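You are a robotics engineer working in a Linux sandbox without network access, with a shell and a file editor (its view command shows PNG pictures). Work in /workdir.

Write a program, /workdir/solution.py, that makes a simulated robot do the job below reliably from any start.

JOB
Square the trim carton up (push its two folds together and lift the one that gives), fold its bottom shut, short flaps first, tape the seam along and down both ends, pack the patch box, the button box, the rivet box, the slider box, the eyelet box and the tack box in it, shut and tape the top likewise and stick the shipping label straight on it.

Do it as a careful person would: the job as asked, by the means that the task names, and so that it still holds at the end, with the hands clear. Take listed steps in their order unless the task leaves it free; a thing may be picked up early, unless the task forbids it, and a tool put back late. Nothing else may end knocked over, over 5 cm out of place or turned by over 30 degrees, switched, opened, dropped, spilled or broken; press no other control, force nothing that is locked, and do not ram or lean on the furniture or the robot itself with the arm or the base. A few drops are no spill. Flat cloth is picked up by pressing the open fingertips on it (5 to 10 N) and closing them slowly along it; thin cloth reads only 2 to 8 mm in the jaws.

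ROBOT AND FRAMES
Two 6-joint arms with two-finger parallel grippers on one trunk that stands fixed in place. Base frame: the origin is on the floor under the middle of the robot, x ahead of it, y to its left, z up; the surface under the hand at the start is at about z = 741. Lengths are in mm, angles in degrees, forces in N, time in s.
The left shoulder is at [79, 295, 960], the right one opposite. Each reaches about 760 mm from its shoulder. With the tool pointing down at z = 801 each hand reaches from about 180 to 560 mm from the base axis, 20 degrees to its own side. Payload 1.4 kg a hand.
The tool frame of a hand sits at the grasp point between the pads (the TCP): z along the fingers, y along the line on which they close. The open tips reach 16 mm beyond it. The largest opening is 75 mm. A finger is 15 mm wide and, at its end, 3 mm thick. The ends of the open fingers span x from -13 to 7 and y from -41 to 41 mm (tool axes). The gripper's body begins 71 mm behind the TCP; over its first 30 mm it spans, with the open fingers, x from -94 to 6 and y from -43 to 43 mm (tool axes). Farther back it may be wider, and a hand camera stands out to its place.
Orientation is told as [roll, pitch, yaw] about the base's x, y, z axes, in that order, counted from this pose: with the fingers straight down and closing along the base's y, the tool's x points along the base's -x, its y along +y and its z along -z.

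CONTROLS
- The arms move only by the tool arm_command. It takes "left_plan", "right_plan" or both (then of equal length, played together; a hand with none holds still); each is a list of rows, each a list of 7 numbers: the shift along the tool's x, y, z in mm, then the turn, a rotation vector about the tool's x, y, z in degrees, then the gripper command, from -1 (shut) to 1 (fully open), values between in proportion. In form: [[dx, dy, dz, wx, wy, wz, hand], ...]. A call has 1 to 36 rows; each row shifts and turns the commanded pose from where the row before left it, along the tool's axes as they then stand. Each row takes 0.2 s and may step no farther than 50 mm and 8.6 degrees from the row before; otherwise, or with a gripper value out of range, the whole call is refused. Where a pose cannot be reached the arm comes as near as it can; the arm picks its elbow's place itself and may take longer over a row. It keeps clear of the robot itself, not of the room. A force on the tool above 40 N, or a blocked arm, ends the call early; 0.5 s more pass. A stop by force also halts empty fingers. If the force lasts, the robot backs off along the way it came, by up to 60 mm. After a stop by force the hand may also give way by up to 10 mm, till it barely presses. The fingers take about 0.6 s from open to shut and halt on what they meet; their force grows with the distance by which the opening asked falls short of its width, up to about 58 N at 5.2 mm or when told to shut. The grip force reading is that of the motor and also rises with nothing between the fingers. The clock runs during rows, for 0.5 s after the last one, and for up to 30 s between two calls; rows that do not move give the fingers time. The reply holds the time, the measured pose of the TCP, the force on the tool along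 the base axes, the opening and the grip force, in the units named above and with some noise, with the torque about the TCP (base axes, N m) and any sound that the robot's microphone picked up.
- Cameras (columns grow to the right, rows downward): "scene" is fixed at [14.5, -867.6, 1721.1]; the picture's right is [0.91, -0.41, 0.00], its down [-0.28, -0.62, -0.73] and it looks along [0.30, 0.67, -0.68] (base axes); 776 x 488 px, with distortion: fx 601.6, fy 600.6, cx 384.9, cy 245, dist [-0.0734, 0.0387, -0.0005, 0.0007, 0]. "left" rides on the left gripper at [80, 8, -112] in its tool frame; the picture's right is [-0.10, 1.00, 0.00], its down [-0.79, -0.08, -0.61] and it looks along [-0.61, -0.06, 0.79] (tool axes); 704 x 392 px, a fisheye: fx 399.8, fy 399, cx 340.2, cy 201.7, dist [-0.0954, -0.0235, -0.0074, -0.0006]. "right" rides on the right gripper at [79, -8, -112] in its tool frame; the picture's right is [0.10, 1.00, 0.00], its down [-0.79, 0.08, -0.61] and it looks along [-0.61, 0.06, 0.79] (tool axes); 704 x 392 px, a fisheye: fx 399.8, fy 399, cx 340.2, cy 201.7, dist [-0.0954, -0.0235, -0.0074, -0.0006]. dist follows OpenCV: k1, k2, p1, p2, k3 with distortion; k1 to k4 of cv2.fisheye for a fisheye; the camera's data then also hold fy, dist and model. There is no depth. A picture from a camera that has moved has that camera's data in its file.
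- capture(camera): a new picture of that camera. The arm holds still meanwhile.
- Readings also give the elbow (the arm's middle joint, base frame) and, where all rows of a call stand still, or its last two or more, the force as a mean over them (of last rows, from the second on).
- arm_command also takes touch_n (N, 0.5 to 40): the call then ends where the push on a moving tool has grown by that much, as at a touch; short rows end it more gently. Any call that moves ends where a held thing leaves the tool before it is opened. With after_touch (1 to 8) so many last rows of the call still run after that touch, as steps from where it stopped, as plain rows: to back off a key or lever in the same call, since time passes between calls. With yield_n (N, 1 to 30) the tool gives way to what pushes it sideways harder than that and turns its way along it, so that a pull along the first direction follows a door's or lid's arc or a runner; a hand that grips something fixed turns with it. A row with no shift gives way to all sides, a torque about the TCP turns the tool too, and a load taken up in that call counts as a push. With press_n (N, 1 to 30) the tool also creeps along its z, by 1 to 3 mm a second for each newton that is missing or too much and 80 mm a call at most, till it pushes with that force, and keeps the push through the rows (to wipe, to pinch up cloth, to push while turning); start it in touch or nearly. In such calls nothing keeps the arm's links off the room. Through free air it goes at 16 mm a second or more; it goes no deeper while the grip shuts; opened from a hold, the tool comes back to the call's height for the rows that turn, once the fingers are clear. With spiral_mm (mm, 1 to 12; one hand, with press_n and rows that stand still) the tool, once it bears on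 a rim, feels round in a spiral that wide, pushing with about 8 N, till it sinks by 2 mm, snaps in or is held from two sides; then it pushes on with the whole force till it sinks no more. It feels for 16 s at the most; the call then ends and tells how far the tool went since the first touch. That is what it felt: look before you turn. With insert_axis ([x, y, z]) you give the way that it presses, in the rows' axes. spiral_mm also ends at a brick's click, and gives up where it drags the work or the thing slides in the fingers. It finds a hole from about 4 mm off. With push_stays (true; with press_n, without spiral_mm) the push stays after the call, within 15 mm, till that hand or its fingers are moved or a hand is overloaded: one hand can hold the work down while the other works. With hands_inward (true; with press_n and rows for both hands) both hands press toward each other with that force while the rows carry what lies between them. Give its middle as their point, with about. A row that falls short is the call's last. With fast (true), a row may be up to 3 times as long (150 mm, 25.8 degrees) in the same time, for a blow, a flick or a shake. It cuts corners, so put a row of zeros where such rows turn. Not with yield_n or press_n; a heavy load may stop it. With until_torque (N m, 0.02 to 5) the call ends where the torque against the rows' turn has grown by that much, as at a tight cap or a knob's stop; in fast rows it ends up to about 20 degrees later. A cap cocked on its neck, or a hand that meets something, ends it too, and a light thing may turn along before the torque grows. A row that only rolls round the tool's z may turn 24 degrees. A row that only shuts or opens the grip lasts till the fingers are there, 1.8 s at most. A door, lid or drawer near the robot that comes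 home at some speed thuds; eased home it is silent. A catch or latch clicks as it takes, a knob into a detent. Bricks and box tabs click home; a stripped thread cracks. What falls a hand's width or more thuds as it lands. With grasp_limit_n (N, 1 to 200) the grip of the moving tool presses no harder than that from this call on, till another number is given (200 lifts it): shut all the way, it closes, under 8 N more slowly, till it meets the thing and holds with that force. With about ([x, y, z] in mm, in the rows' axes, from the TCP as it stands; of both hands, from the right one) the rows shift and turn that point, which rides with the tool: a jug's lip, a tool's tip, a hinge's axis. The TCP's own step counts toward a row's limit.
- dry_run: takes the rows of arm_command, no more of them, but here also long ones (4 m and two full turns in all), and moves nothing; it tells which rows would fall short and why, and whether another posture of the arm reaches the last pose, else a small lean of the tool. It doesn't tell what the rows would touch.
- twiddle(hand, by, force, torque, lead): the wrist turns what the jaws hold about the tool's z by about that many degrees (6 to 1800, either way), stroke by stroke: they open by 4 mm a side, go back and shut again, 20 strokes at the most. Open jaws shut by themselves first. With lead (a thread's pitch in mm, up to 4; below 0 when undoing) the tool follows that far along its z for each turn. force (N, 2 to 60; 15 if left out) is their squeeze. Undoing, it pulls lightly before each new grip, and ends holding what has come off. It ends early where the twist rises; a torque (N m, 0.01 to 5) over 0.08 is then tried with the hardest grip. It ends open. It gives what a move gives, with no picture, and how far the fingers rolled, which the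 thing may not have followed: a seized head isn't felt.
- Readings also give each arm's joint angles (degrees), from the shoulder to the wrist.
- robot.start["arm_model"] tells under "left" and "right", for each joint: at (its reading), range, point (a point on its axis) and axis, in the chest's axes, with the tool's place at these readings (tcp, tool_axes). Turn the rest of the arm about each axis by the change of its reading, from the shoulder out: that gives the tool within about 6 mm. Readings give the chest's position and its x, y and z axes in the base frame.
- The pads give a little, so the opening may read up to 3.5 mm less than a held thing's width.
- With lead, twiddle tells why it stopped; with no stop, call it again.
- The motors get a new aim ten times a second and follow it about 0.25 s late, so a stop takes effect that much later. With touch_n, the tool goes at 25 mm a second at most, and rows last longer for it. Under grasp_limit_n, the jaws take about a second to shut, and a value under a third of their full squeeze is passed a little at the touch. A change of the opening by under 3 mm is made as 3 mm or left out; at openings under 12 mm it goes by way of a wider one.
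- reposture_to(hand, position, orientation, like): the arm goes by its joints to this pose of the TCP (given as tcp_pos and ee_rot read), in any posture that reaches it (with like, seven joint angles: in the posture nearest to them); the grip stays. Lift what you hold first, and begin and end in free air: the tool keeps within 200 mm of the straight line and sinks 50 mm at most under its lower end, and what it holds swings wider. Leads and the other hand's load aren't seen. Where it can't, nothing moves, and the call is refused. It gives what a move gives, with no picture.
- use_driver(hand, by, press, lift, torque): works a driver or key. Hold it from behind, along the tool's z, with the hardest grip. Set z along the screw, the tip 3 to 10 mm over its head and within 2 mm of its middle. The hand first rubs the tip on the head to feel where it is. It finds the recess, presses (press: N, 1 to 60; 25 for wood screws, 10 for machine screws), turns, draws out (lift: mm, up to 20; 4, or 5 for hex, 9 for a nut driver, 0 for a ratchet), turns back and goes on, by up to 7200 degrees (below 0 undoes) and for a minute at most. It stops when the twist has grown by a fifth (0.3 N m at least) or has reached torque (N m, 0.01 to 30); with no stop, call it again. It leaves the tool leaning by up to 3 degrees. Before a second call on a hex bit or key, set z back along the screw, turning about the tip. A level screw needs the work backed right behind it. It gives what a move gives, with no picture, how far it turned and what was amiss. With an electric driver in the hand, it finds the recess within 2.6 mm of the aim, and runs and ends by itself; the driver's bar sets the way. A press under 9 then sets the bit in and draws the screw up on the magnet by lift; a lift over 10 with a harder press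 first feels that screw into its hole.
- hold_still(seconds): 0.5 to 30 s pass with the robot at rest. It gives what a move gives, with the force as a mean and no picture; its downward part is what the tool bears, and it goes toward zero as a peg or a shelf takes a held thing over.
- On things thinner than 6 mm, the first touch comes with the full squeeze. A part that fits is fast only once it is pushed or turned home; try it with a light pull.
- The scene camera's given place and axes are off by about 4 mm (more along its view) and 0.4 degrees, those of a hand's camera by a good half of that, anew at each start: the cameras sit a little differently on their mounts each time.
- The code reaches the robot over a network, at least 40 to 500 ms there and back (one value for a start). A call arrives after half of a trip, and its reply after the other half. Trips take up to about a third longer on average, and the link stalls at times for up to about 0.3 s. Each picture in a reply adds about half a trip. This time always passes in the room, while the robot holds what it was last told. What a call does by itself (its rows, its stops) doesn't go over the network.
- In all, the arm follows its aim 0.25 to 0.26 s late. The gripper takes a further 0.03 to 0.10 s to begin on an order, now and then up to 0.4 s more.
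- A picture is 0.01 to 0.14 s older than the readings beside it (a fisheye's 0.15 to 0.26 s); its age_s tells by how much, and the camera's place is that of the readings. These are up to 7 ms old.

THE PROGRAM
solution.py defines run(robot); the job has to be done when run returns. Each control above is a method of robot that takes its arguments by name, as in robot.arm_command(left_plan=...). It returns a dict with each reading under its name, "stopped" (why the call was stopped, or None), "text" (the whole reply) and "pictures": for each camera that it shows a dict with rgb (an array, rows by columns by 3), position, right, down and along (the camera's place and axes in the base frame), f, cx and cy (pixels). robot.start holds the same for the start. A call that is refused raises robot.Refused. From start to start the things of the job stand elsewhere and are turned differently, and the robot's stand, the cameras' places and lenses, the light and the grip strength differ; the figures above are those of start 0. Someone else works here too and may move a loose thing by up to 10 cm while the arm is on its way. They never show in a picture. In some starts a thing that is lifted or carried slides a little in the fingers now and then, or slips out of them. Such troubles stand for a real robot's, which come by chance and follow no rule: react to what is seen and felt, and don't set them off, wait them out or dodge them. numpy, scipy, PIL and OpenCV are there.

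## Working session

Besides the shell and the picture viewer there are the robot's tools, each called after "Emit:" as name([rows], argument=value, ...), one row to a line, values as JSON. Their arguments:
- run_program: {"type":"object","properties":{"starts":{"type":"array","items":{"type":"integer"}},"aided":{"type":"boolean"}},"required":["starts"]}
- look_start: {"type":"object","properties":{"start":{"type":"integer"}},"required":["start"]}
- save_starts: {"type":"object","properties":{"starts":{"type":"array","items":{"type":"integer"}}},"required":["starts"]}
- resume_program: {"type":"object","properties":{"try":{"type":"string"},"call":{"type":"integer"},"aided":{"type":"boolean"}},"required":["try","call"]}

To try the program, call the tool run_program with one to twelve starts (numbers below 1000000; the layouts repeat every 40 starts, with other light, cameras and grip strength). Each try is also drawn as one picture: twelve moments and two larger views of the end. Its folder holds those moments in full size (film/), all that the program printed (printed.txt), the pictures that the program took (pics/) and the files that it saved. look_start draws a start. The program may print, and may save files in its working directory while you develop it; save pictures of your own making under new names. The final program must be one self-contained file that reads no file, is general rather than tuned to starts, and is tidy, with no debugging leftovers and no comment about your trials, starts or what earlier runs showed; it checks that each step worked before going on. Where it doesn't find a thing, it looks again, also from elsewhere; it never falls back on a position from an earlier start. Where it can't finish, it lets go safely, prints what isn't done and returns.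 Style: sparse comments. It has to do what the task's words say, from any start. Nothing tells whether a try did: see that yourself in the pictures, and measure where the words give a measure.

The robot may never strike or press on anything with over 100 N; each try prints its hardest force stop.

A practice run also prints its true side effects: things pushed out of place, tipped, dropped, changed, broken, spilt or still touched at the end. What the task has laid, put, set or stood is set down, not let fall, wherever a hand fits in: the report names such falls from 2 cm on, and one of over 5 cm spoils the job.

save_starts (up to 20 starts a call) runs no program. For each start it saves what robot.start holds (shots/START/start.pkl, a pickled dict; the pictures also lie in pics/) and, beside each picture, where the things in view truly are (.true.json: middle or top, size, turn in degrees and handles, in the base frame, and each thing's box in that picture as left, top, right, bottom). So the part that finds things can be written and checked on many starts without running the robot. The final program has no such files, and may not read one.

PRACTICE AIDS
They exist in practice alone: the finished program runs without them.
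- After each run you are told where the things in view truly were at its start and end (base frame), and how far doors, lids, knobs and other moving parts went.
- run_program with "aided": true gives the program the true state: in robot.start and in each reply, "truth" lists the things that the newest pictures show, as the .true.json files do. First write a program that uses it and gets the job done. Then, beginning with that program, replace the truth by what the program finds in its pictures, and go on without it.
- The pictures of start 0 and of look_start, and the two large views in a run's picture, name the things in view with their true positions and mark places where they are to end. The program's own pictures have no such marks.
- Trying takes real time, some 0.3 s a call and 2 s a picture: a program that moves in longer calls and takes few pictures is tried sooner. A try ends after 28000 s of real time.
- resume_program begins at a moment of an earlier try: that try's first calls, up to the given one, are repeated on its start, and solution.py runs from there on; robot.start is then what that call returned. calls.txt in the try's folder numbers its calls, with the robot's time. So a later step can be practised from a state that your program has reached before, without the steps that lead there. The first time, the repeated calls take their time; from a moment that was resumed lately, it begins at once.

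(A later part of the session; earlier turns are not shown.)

View /workdir/tmp/m.png

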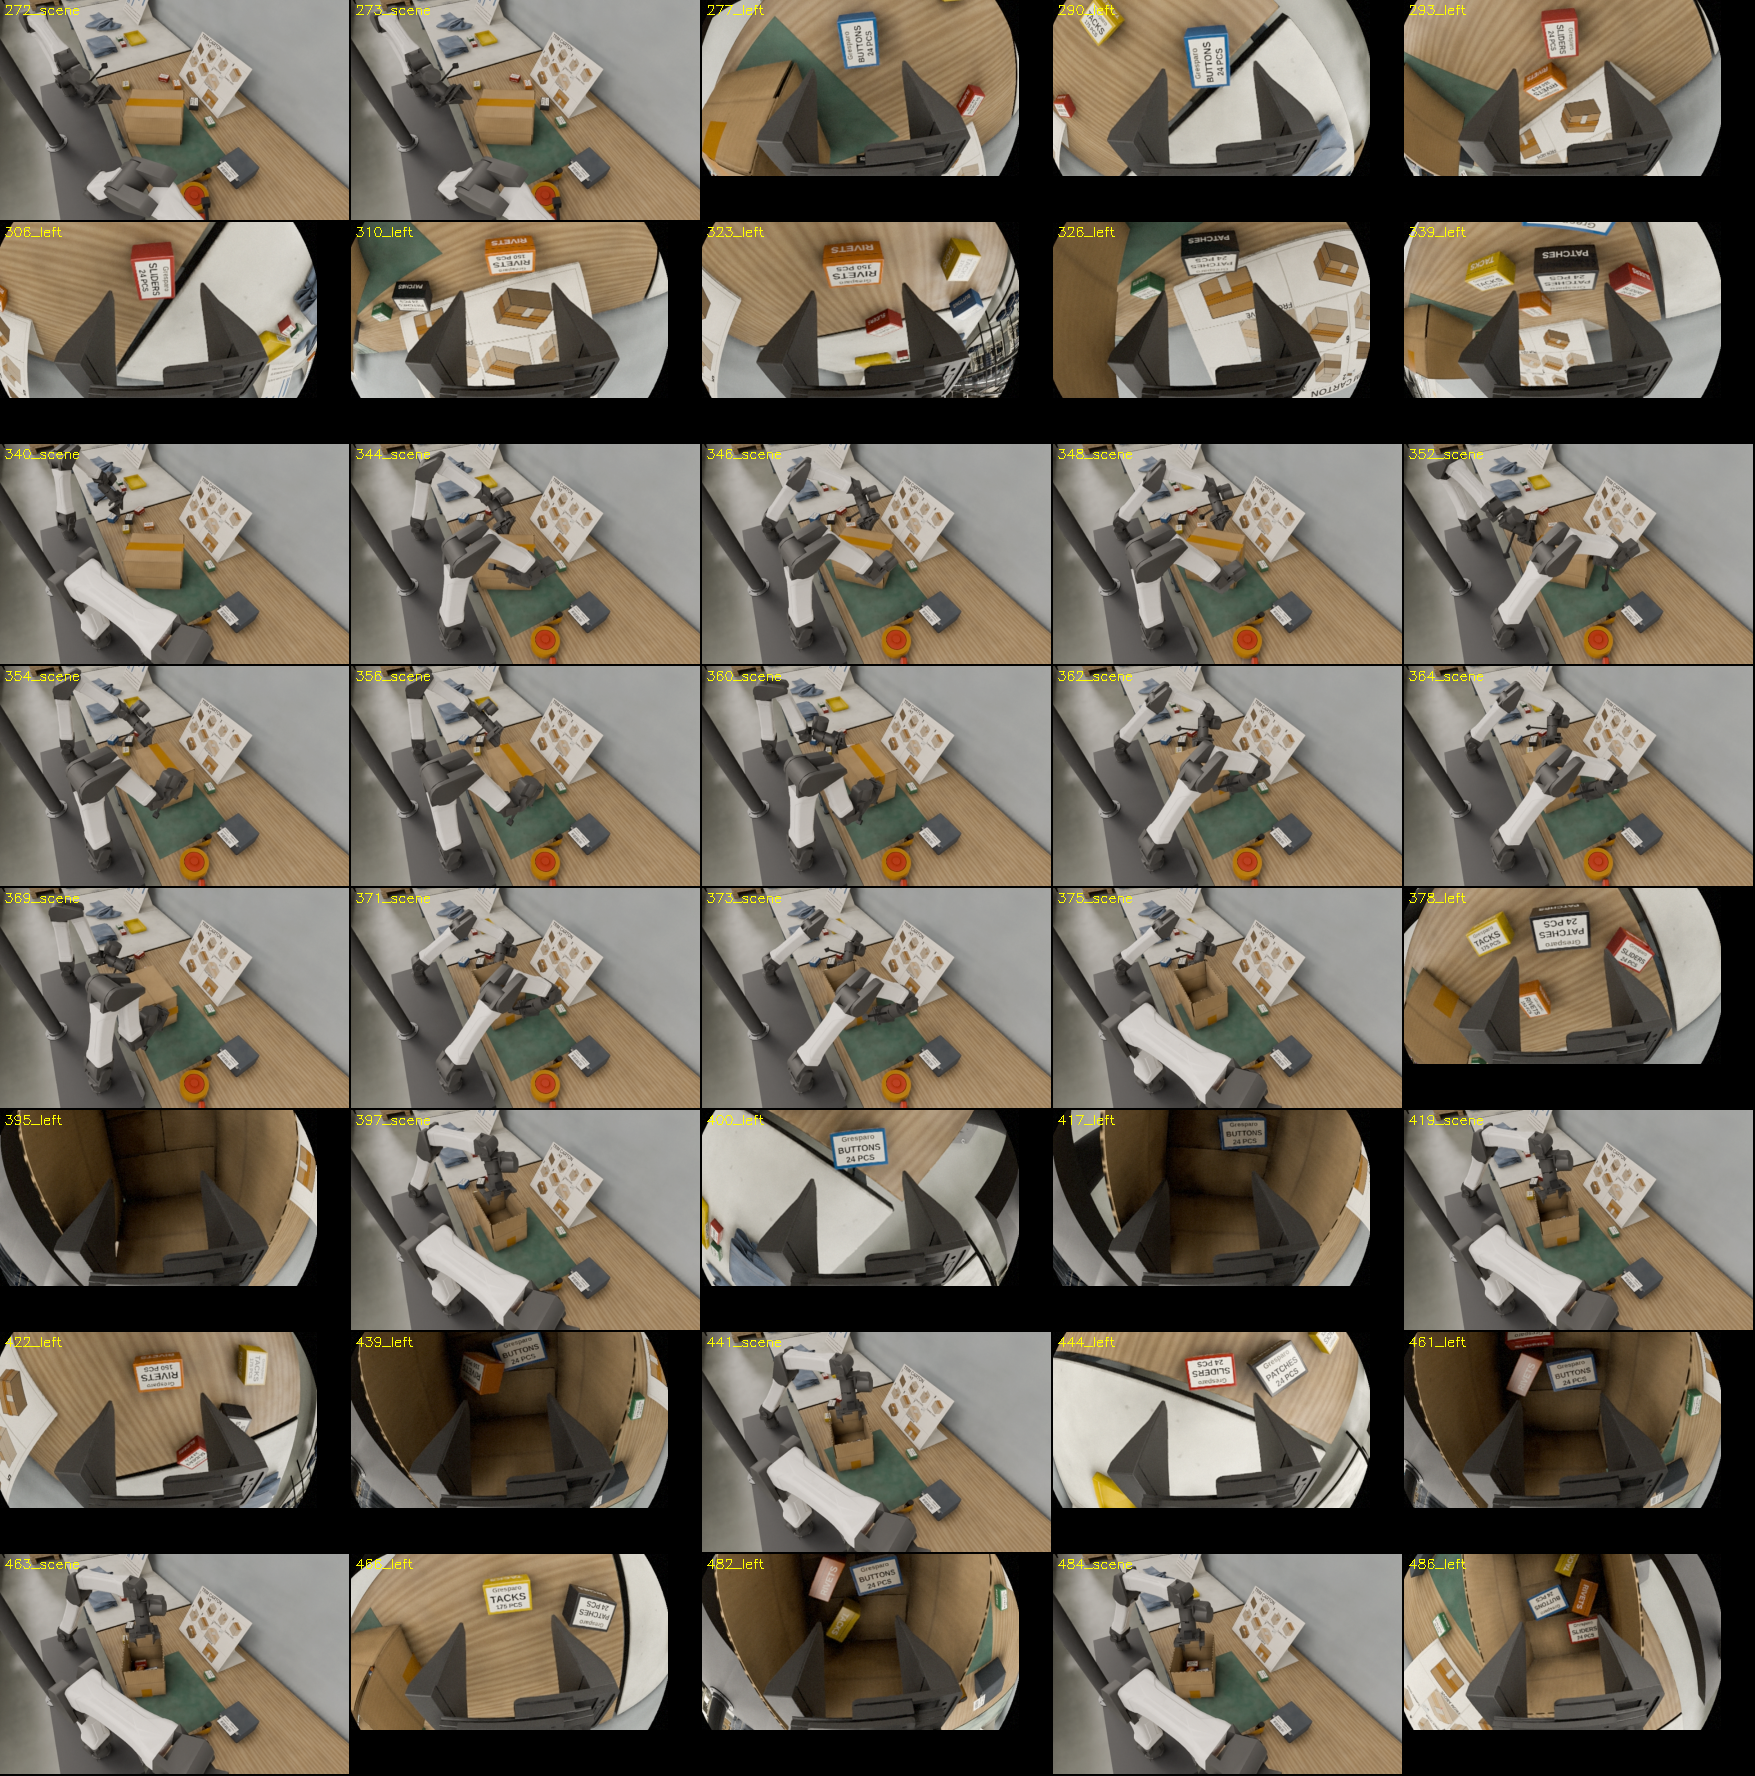

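```bash
cd /workdir; cat > r1.py <<'E'
def run(robot):
    a = mkarms(robot); r = a.robot
    C = stand(379,42,0,793); expect(a, C)
    out = open("fr.txt", "w"); s = "left"
    def step(q, rows=2):
        a.go(rows=rows, left=a.kin[s].chain(q)[:2])
        out.write(json.dumps([a.motors(s, a.sent[s]).tolist(), a.motors(s, a.reading(s)).tolist(), rows]) + "\n"); out.flush()
    for P in ((V(420,380,830), rpy(0,0,0)), (V(620,260,850), rpy(0,-30,0))):
        a.travel(left=P); q = a.aim(s)
        for d in [0.25]*8 + [-0.25]*12 + [0.25]*8:
            q = q + d; step(q)
        for d, rows in ((-3,2),(3,2),(-3,8),(3,8),(-1.5,2),(1.5,2),(-1.5,6),(1.5,6),(-1,2),(1,2)):
            q = q + d; step(q, rows)
        a.last = {**a.last, **r.hold_still(seconds=3)}
        out.write(json.dumps([a.motors(s, a.sent[s]).tolist(), a.motors(s, a.reading(s)).tolist(), 0]) + "\n"); out.flush()
    a.travel(left=(V(380,60,1000), axes(-EZ*cos(20) - EY*sin(20), EY)))
    a.jaws("left", 0.6); c = a.pose("left")[0] + a.pose("left")[1]@V(-20,0,-120)
    for eye in (V(380,-260,1100), V(600,-130,1100), V(200,-150,1050), V(330,-200,950)):
        try: a.travel(right=look_pose(a, "right", c, eye))
        except Exception as e: print("no", eye); continue
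        cam = a.picture("right")
        out.write(json.dumps({"cp": cam.p.tolist(), "cR": cam.R.tolist(), "q": a.q("left").tolist()}) + "\n"); out.flush()
E
cat h1.py h2.py r1.py > t1.py; time V=1 python3 mk.py t1.py 53 316
```

```text
mock ok, 120 s (cpu 4)
no [ 600. -130. 1100.]

real	0m4.555s
user	0m4.612s
sys	0m0.068s
```

Emit:
resume_program(try="053_start7", call=316, aided=true)

```text
start 7: the program ran to its end; ended at 674 s after 88 calls; force stops 0; side effects: none; picture: runs/054_start7/film.png
truly, at the start (base frame, mm): trim carton middle [406.0, -35.0, 743.0], turned -93.0 degrees; patch box middle [633.0, 15.0, 759.0], turned -124.0 degrees; trim carton inside top [361.0, -33.0, 829.0], turned -93.0 degrees; button box middle [359.0, 185.0, 757.0], turned 148.0 degrees; rivet box middle [633.0, 206.0, 755.0], turned -108.0 degrees; slider box middle [594.0, 301.0, 755.0], turned -48.0 degrees; eyelet box middle [635.0, -131.0, 754.0], turned 81.0 degrees; tack box middle [361.0, 346.0, 754.0], turned 72.0 degrees; shipping label middle [516.0, -414.0, 815.0], turned -85.0 degrees; trim carton front bottom flap middle [312.0, -30.0, 743.0], turned to 0.0 degrees (shut 90.0, open 0.0); trim carton left bottom flap middle [318.0, 5.0, 750.0], turned to 0.0 degrees (shut 90.0, open 0.0); trim carton left wall middle [408.0, 1.0, 750.0], turned to 2.0 degrees (shut 90.0, open 0.0); trim carton back bottom flap middle [305.0, -200.0, 753.0], turned to 0.0 degrees (shut 90.0, open 0.0); trim carton back wall middle [398.0, -204.0, 753.0], turned to 178.0 degrees (shut 90.0, open 0.0); trim carton right bottom flap middle [307.0, -235.0, 746.0], turned to -0.0 degrees (shut 90.0, open 0.0); trim carton right wall middle [397.0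, -240.0, 746.0], turned to 2.0 degrees (shut 90.0, open 0.0)
truly, at the end (base frame, mm): trim carton middle [466.0, 45.0, 793.0], turned -90.0 degrees; patch box middle [414.0, 428.0, 758.0], turned -121.0 degrees; button box middle [325.0, 491.0, 757.0], turned -136.0 degrees; rivet box middle [494.0, 307.0, 755.0], turned -19.0 degrees; eyelet box middle [635.0, -131.0, 754.0], turned 81.0 degrees; shipping label middle [516.0, -414.0, 815.0], turned -85.0 degrees; trim carton back top flap middle [293.0, 40.0, 887.0], turned to 0.9 degrees (shut 90.0, open 0.0); trim carton front top flap middle [466.0, 45.0, 887.0], turned to 0.1 degrees (shut 90.0, open 0.0); trim carton left top flap middle [380.0, 165.0, 883.0], turned to -0.5 degrees (shut 90.0, open 0.0); trim carton right top flap middle [379.0, -79.0, 883.0], turned to 0.0 degrees (shut 90.0, open 0.0); trim carton back wall middle [292.0, 40.0, 793.0], turned to 92.2 degrees (shut 90.0, open 0.0); trim carton left wall middle [380.0, 164.0, 793.0], turned to 87.8 degrees (shut 90.0, open 0.0); trim carton right wall middle [378.0, -79.0, 793.0], turned to 87.8 degrees (shut 90.0, open 0.0); trim carton left bottom flap middle [381.0, 121.0, 747.0], turned to 89.9 degrees (shut 90.0, open 0.0); trim carton back bottom flap middle [336.0, 40.0, 743.0], turned to 90.2 degrees (shut 90.0, open 0.0); trim carton front bottom flap middle [423.0, 45.0, 743.0], turned to 90.2 degrees (shut 90.0, open 0.0)
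truly, parts that move: trim carton front bottom flap turns from 90 (shut) to 0 (open) degrees: 0 at the start, 0 to 90.2 on the way, 90.2 at the end; trim carton left bottom flap turns from 90 (shut) to 0 (open) degrees: 0 at the start, 0 to 90 on the way, 89.9 at the end; trim carton left wall turns from 90 (shut) to 0 (open) degrees: 2 at the start, 2 to 87.8 on the way, 87.8 at the end; trim carton back bottom flap turns from 90 (shut) to 0 (open) degrees: 0 at the start, 0 to 90.2 on the way, 90.2 at the end; trim carton back wall turns from 90 (shut) to 0 (open) degrees: 178 at the start, 92.2 to 178 on the way, 92.2 at the end; trim carton right bottom flap turns from 90 (shut) to 0 (open) degrees: -0 at the start, -0 to 90 on the way, 89.9 at the end; trim carton right wall turns from 90 (shut) to 0 (open) degrees: 2 at the start, 2 to 87.8 on the way, 87.8 at the end; trim carton left top flap turns from 90 (shut) to 0 (open) degrees: -0.5 at the start, -0.5 to -0.5 on the way, -0.5 at the end
```

```bash
cd /workdir; cat > k24.py <<'E'
from dev2 import *
import matplotlib; matplotlib.use('Agg'); import matplotlib.pyplot as plt
L=[json.loads(l) for l in open('runs/054_start7/fr.txt')]
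F=[x for x in L if isinstance(x,list)]; P=[x for x in L if isinstance(x,dict)]
fig,ax=plt.subplots(2,6,figsize=(18,7))
for k in (0,1):
    D=F[k*39:(k+1)*39]; c=np.array([d[0] for d in D]); m=np.array([d[1] for d in D])
    for j in range(6):
        ax[k,j].plot(c[:,j]-c[0,j],'.-'); ax[k,j].plot(m[:,j]-c[0,j],'.-'); ax[k,j].grid()
plt.tight_layout(); plt.savefig('tmp/a.png',dpi=90)
a=arms(7); CAL=eval(open('devlib.py').read().split('CAL = ')[1]); a.correct({s:np.array(e) for s,e in CAL[7].items()}); a.grip['left']=0.6
fs=sorted(glob.glob('runs/054_start7/pics/*right.png'))[-len(P):]; ims=[]
for f,p in zip(fs,P):
    c=load(f); c.p=np.array(p['cp']); c.R=np.array(p['cR']); im=(255*(c.rgb/255.)**.6).astype(np.uint8); im=cv2.resize(im,None,fx=2,fy=2,interpolation=cv2.INTER_CUBIC)
    S,r=a.spheres('left',np.array(p['q']))
    for x,rr in list(zip(S,r))[-32:]:
        if (x-c.p)@c.R[:,2]<30: continue
        d=unit(x-c.p); u=unit(np.cross(d,EZ)); v=np.cross(d,u)
        pts=c.project(np.array([x+rr*(u*cos(t)+v*sin(t)) for t in range(0,360,15)]))*2
        cv2.polylines(im,[pts.astype(np.int32)],True,(0,255,0),1)
    ims.append(im[:600,300:1100])
save('tmp/m.png',ims,2)
E
python3 k24.py
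```

```text
Traceback (most recent call last):
  File "/workdir/k24.py", line 2, in <module>
    import matplotlib; matplotlib.use('Agg'); import matplotlib.pyplot as plt
    ^^^^^^^^^^^^^^^^^
ModuleNotFoundError: No module named 'matplotlib'
```

```bash
cd /workdir; python3 - <<'E'
s=open('k24.py').read()
s=s.replace("import matplotlib; matplotlib.use('Agg'); import matplotlib.pyplot as plt\n","")
i=s.index('fig,ax'); j=s.index('a=arms')
s=s[:i]+'''ims=[]
for k in (0,1):
    D=F[k*39:(k+1)*39]; c=np.array([d[0] for d in D]); m=np.array([d[1] for d in D])
    for j in range(6):
        im=np.full((300,260,3),255,np.uint8)
        for g in range(-3,4): cv2.line(im,(0,150-g*50),(260,150-g*50),(220,220,220))
        for y,col in ((c[:,j]-c[0,j],(0,0,255)),(m[:,j]-c[0,j],(255,0,0))):
            pts=np.c_[np.arange(39)*6.5+4,150-y*50].astype(np.int32); cv2.polylines(im,[pts],False,col,1)
            for p in pts: cv2.circle(im,tuple(map(int,p)),2,col,-1)
        ims.append(im)
save('tmp/a.png',ims,6)
'''+s[j:]
open('k24.py','w').write(s)
E
python3 k24.py
```

```text
(no output)
```

View /workdir/tmp/a.png

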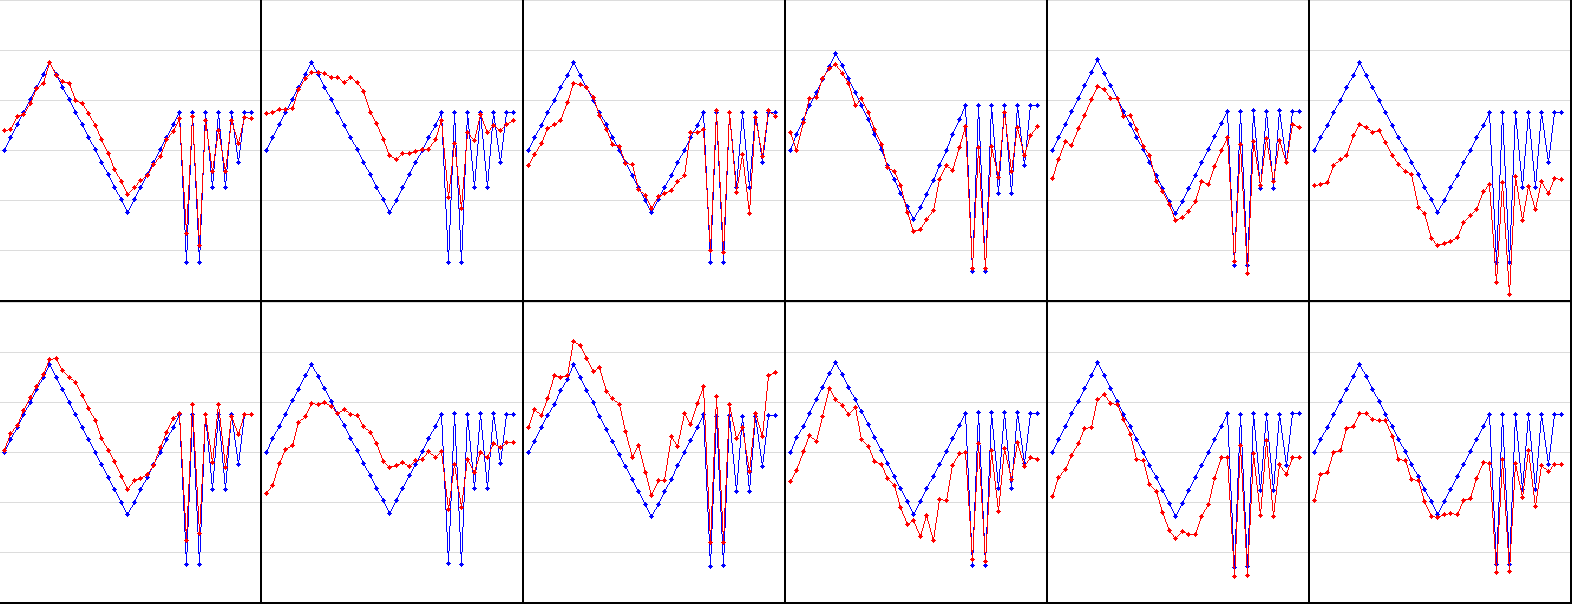

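View /workdir/tmp/m.png

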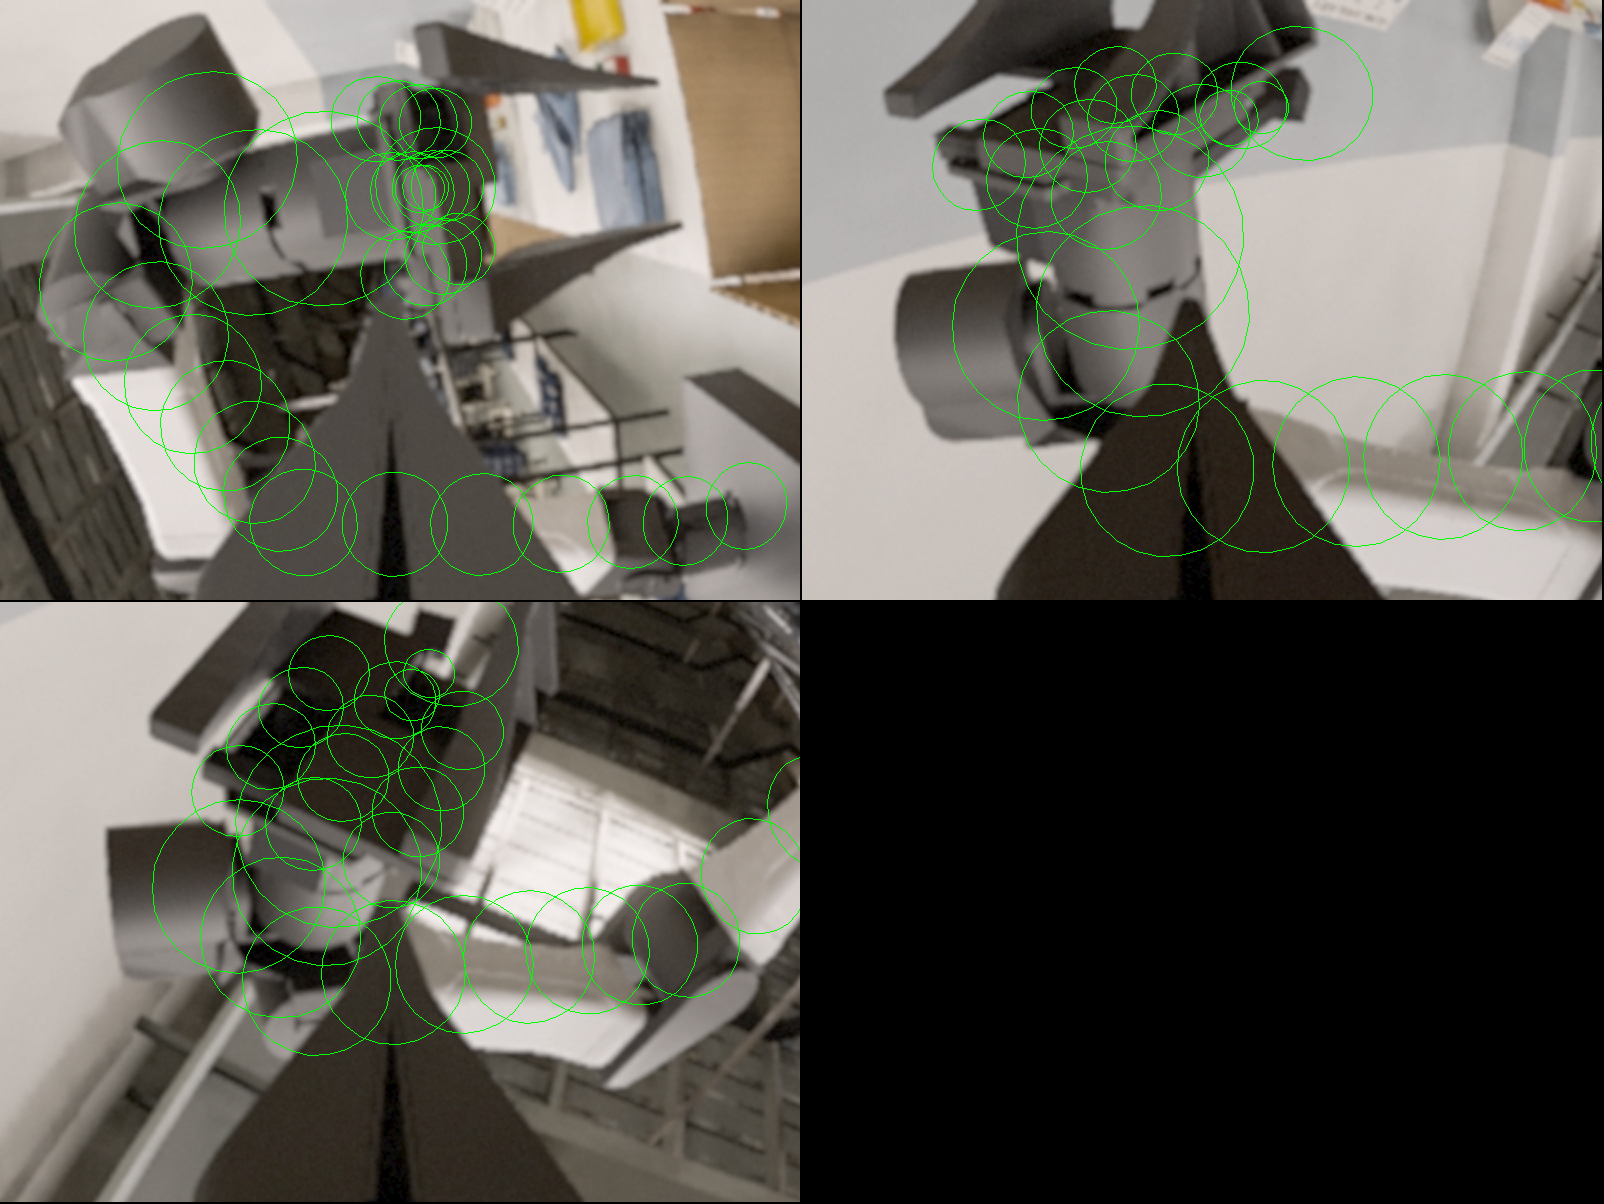

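```bash
cd /workdir; cat > k25.py <<'E'
from dev2 import *
np.set_printoptions(precision=2)
S=[json.loads(l) for l in open('runs/054_start7/state.txt')]
a=arms(7); k=a.nominal['right']
J=np.array([x['last']['right_joint angles'] for x in S[5:70]]); P=np.array([x['last']['right_tcp_pos']+x['last']['right_ee_rot'] for x in S[5:70]])
print('joint sd',J.std(0),'pose sd',P.std(0))
k=a.nominal['left']; D=[]
for x in S[1:80]:
    q0=np.array(x['last']['left_joint angles'])[Kin.J]
    D.append(k.ik(np.array(x['last']['left_tcp_pos']),rpy(*x['last']['left_ee_rot']),q0)[0]-q0)
print(np.mean(D[:38],0),np.std(D[:38],0),np.mean(D[42:],0),np.std(D[42:],0))
L=[json.loads(l) for l in open('runs/054_start7/fr.txt')]; P=[x for x in L if isinstance(x,dict)]
CAL=eval(open('devlib.py').read().split('CAL = ')[1]); a.correct({s:np.array(e) for s,e in CAL[7].items()})
fs=sorted(glob.glob('runs/054_start7/pics/*right.png'))[-len(P):]; ims=[]
w=S[-1]['last']['left_grip_width']; print(w)
for f,p in zip(fs,P):
    c=load(f); c.p=np.array(p['cp']); c.R=np.array(p['cR']); im=(255*(c.rgb/255.)**.5).astype(np.uint8); im=cv2.resize(im,None,fx=3,fy=3,interpolation=cv2.INTER_CUBIC)
    t,R,pts,axs=a.kin['left'].chain(np.array(p['q']))
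    def line(X,col): 
        X=np.array(X,float); X=np.vstack([np.linspace(u,v,8) for u,v in zip(X,X[1:])]); cv2.polylines(im,[(c.project(X)*3+1).astype(np.int32)],False,col,1)
    for sg in (1,-1):
        for x0,x1 in ((-13,-84),(7,0)):
            line([t+R@V(x,sg*(w/2+y),z) for x,y,z in ((x0,0,16),(x0,3,16),(x1,26,-60),(x1,26,-70),(x1,0,-70),(x1,0,-60),(x0,0,16))],(0,255,0) if x0<0 else (255,255,0))
    o=t+R@V(-44,0,-166); ax=axs[4]; u=unit(np.cross(ax,EZ)); v=np.cross(ax,u)
    for d in (35,85): line([o+ax*d+33*(u*cos(s)+v*sin(s)) for s in range(0,361,20)],(255,0,0))
    ims.append(im[:750,450:1500])
save('tmp/m.png',ims,2)
E
python3 k25.py
```

```text
joint sd [0. 0. 0. 0. 0. 0. 0.] pose sd [0.05 0.   0.   0.   0.   0.  ]
[ 0.   -0.01 -0.02  0.03  0.01  0.02] [0.04 0.03 0.06 0.05 0.04 0.04] [ 0.01 -0.02 -0.    0.02  0.    0.01] [0.03 0.05 0.08 0.07 0.05 0.04]
60.5
```

View /workdir/tmp/m.png

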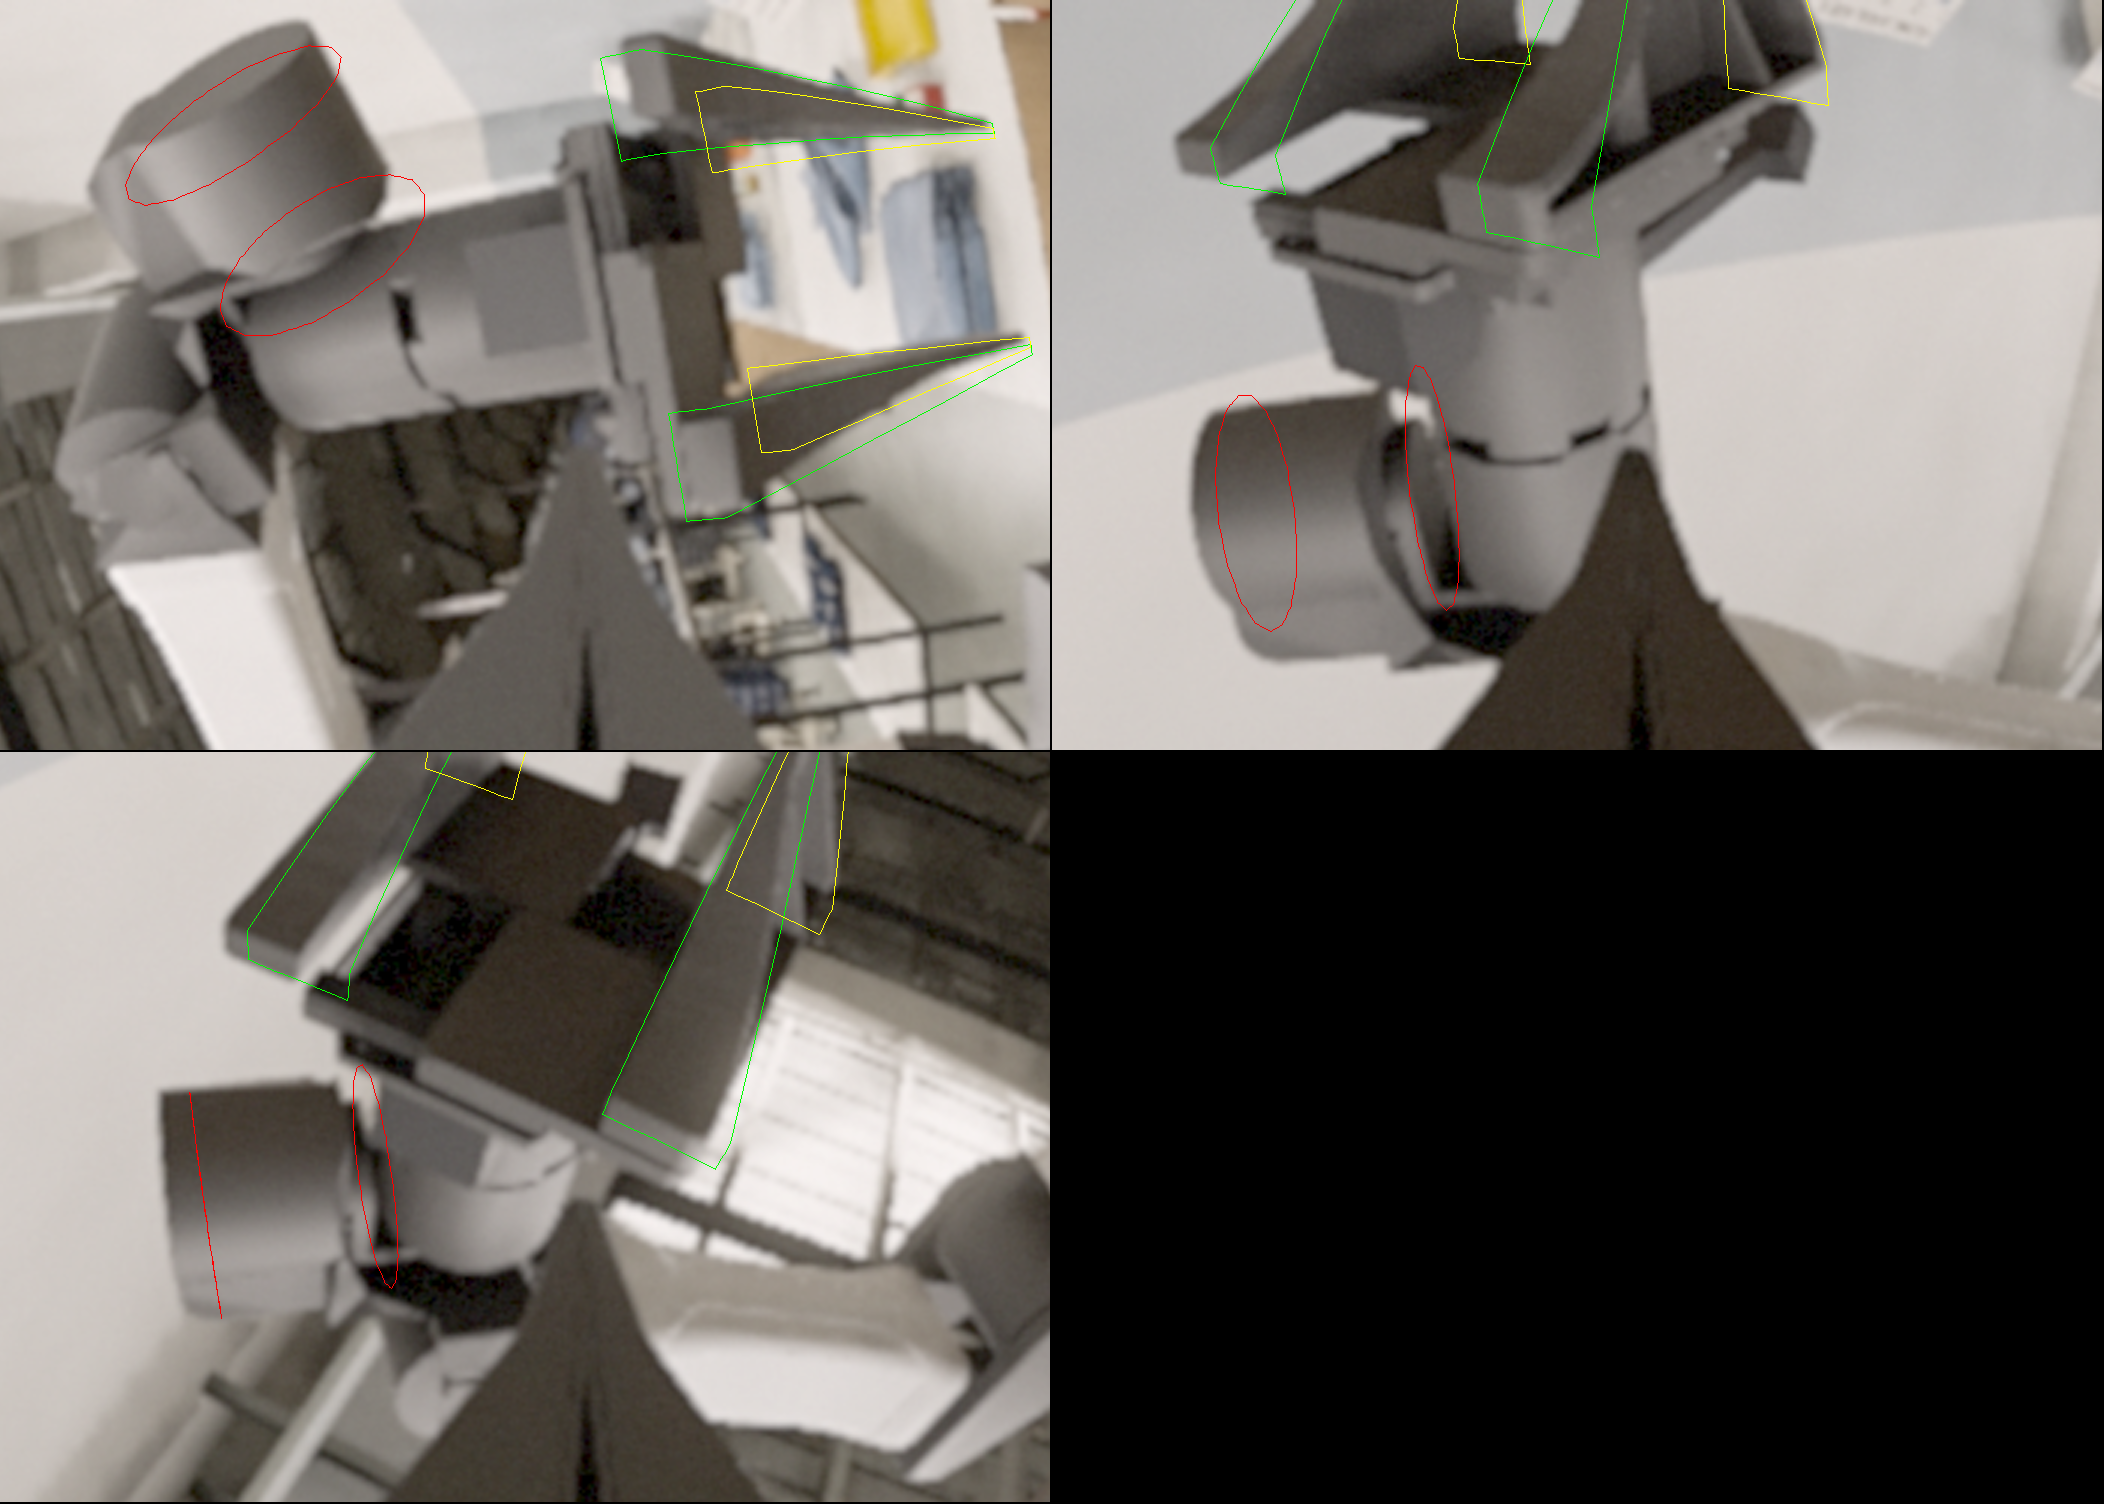

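```bash
cd /workdir; python3 - <<'E'
s=open('src/b_arms.py').read()
s=s.replace('''    for z in (13, -3, -20, -37, -54):
        thick = 2 + (16 - z) * 0.1
        for x in np.linspace(4, -10 - (16 - z) * 0.93, 2 + (16 - z) // 22):''','''    for z in (13, -3, -20, -38, -57):
        thick = 1.5 + (16 - z) * 0.155
        for x in np.linspace(6 - thick * 1.3, -10 - (16 - z) * 0.93, 2 + (16 - z) // 22):''')
s=s.replace("p, R, joints, _ = self.kin[s].chain(q)","p, R, joints, axs = self.kin[s].chain(q)")
s=s.replace("links = np.vstack([joints[4], (joints[3] + joints[4]) / 2,","links = np.vstack([joints[4] + axs[4] * 22, (joints[3] + joints[4]) / 2,")
s=s.replace("DRAG = V(0.3, 0.62, 0.45, 0.3, 0.4, 0.3)","SLACK = V(0.25, 0.62, 0.2, 0.2, 0.25, 0.25)")
i=s.index("    def reach("); j=s.index("    def jaws(self")
s=s[:i]+'''    def reach(self, s, pose, tries=1, step=15, tolerance=1.5):
        """Goes straight to a pose, making up for each joint's lag and friction; returns by how much it was missed."""
        goal = self.solve(s, pose[0], pose[1])
        if goal is None:
            raise Failed("a pose is out of reach")
        for _ in range(tries):
            way = goal - self.q(s)
            lead = (SLACK * np.clip(way / 0.3, -1, 1) - self.slack[s]) * (way * self.slack[s] < 0.5 * SLACK * np.abs(way)) * (np.abs(way) > 0.12)
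            order = goal + np.clip(self.aim(s) - self.q(s) + 0.8 * lead, -1.6, 1.6)
            self.go(step=step, rows=2, **{s: (*self.kin[s].chain(order)[:2], *pose[2:])})
            miss = self.pose(s)[0] - pose[0]
            if norm(miss) < tolerance:
                break
        return miss

'''+s[j:]
s=s.replace('''                q, miss = self.kin[s].ik(p, R, q)
                if miss > 1.5:
                    raise Failed("a pose is out of reach")
''','''                before, (q, miss) = q, self.kin[s].ik(p, R, q)
                if miss > 1.5:
                    raise Failed("a pose is out of reach")
                self.slack[s] = np.clip(self.slack[s] + q - before, -SLACK, SLACK)
''')
s=s.replace('''        self.load = {s:''','''        self.slack = {s: np.zeros(6) for s in SIDES}
        self.load = {s:''')
open('src/b_arms.py','w').write(s)
s=open('mk.py').read().replace('M["DRAG"]','M["SLACK"]'); open('mk.py','w').write(s)
E
cat > k26.py <<'E'
from dev2 import *
exec(open('h1.py').read()+open('h2.py').read())
a=arms(7); s='left'
def cloud(q,w):
    p,R,pts,axs=a.kin[s].chain(q); G={}
    F=[(x,sg*(w/2+t),z) for sg in (1,-1) for z in np.linspace(16,-66,12) for t in [min(26,3+(16-z)*.31)] for x in np.linspace(7-(16-z)*.09,max(-88,-13-(16-z)),6)]
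    G['fin']=np.array(F)@R.T+p
    G['body']=np.array([(x,y,z) for x in (-94,-45,6) for y in (-43,0,43) for z in (-71,-86,-101)]+[(-44+34*cos(t),34*sin(t),z) for t in range(0,360,30) for z in range(-100,-200,-15)])@R.T+p
    U=np.random.default_rng(0).normal(size=(150,3)); U/=np.linalg.norm(U,axis=1)[:,None]
    G['cam']=(V(86,8,-120)+U*31)@R.T+p
    o=p+R@V(-44,0,-166); ax=axs[4]; u=unit(np.cross(ax,EZ)); v=np.cross(ax,u)
    G['mot']=np.array([o+ax*d+31*(u*cos(t)+v*sin(t)) for d in range(42,93,5) for t in range(0,360,15)])
    return G
def clear(C,q,w):
    out={}
    for k,P in cloud(q,w).items():
        L=(P-C.centre)@C.R
        dm=np.maximum(120-abs(L[:,0]),0*L[:,0]-1e9); dn=85-abs(L[:,1])
        f=lambda d,top: np.where(L[:,2]>top,np.hypot(np.maximum(d,0),L[:,2]-top),np.where(d>0,d,np.maximum(d,L[:,2]-top)))
        out[k]=min(f(dm,131).min(),f(dn,134.5).min())
    return out
for x,y,yaw in ((400,30,-20),(400,40,-10),(385,45,0),(400,60,-35)):
  C=stand(x,y,yaw,793); m,n=C.R[:,0],C.R[:,1]; print(x,y,yaw)
  for name,nn,z0 in (('patch box',-36,745),('button box',29,745),('rivet box',-36,781),('slider box',29,779),('eyelet box',-34,811),('tack box',29,809)):
    sz=V(*BOXES[name]); best=[]
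    for roll in (0,4,8,12,16):
      for lean in (-8,-4,0,4):
        for off in (-5,-10,-15):
            Rb=turn(m,roll*np.sign(nn))@C.R
            box=(C.centre*V(1,1,0)+n*nn+EZ*(z0+sz[2]/2+sz[1]/2*sin(roll)),Rb,sz/2)
            P=box_grip(box,1,-1,lean,0,off); P=(P[0]+EZ*2,P[1]); q=a.solve(s,*P)
            if q is None: continue
            c=clear(C,q,sz[1]+5); best.append((min(min(c.values()),12)-roll*.25-abs(lean)*.05+off*.05,roll,lean,off,{k:round(v) for k,v in c.items()},round(a.kin[s].margin(q))))
    print('  ',name,*max(best,key=lambda b:b[0])[1:])
E
python3 k26.py
```

```text
400 30 -20
   patch box 16 0 -15 {'fin': 18, 'body': 14, 'cam': 16, 'mot': 16} 51
   button box 4 4 -15 {'fin': 10, 'body': 19, 'cam': 7, 'mot': 7} 35
   rivet box 12 -4 -5 {'fin': 14, 'body': 17, 'cam': 17, 'mot': 30} 41
   slider box 4 0 -10 {'fin': 12, 'body': 19, 'cam': 13, 'mot': 21} 28
   eyelet box 8 0 -5 {'fin': 13, 'body': 20, 'cam': 21, 'mot': 57} 32
   tack box 4 0 -5 {'fin': 13, 'body': 19, 'cam': 19, 'mot': 44} 23
400 40 -10
   patch box 16 0 -15 {'fin': 18, 'body': 14, 'cam': 16, 'mot': 15} 53
   button box 4 4 -15 {'fin': 10, 'body': 19, 'cam': 7, 'mot': 7} 36
   rivet box 12 -4 -5 {'fin': 14, 'body': 17, 'cam': 17, 'mot': 29} 39
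   slider box 4 0 -10 {'fin': 12, 'body': 19, 'cam': 13, 'mot': 20} 28
   eyelet box 8 0 -5 {'fin': 13, 'body': 20, 'cam': 21, 'mot': 57} 32
   tack box 4 0 -5 {'fin': 13, 'body': 19, 'cam': 19, 'mot': 47} 24
385 45 0
   patch box 16 0 -10 {'fin': 18, 'body': 19, 'cam': 11, 'mot': 10} 52
   button box 0 4 -10 {'fin': 5, 'body': 13, 'cam': 2, 'mot': 5} 44
   rivet box 12 -4 -5 {'fin': 14, 'body': 17, 'cam': 17, 'mot': 28} 38
   slider box 4 0 -10 {'fin': 12, 'body': 19, 'cam': 13, 'mot': 17} 30
   eyelet box 8 0 -5 {'fin': 13, 'body': 20, 'cam': 21, 'mot': 58} 32
   tack box 4 0 -5 {'fin': 13, 'body': 19, 'cam': 19, 'mot': 46} 25
400 60 -35
   patch box 16 0 -15 {'fin': 18, 'body': 14, 'cam': 16, 'mot': 15} 34
   button box 4 0 -10 {'fin': 10, 'body': 19, 'cam': 11, 'mot': 8} 33
   rivet box 12 -4 -5 {'fin': 14, 'body': 17, 'cam': 17, 'mot': 32} 34
   slider box 4 0 -10 {'fin': 12, 'body': 19, 'cam': 13, 'mot': 17} 33
   eyelet box 8 0 -5 {'fin': 13, 'body': 20, 'cam': 21, 'mot': 57} 32
   tack box 4 0 -5 {'fin': 13, 'body': 19, 'cam': 19, 'mot': 41} 28
```

```bash
cd /workdir; cat > k27.py <<'E'
from dev2 import *
ims=[]
X,Y=np.meshgrid(np.arange(900,100,-4.),np.arange(750,-800,-4.),indexing='ij'); P=np.dstack([X,Y,X*0+741])
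for st in range(20):
    c=Cam(start(st)['pictures']['scene']); im=(255*(c.sample(P)/255.)**.75).astype(np.uint8)
    for y in range(-600,700,200): cv2.line(im,(int((750-y)/4),0),(int((750-y)/4),199),(0,255,255) if y else (255,0,0),1)
    for x in (300,700): cv2.line(im,(0,int((900-x)/4)),(400,int((900-x)/4)),(0,255,255),1)
    cv2.putText(im,str(st),(4,190),0,.6,(255,255,255),2); ims.append(im)
save('tmp/m.png',ims,4)
E
python3 k27.py
```

```text
(no output)
```

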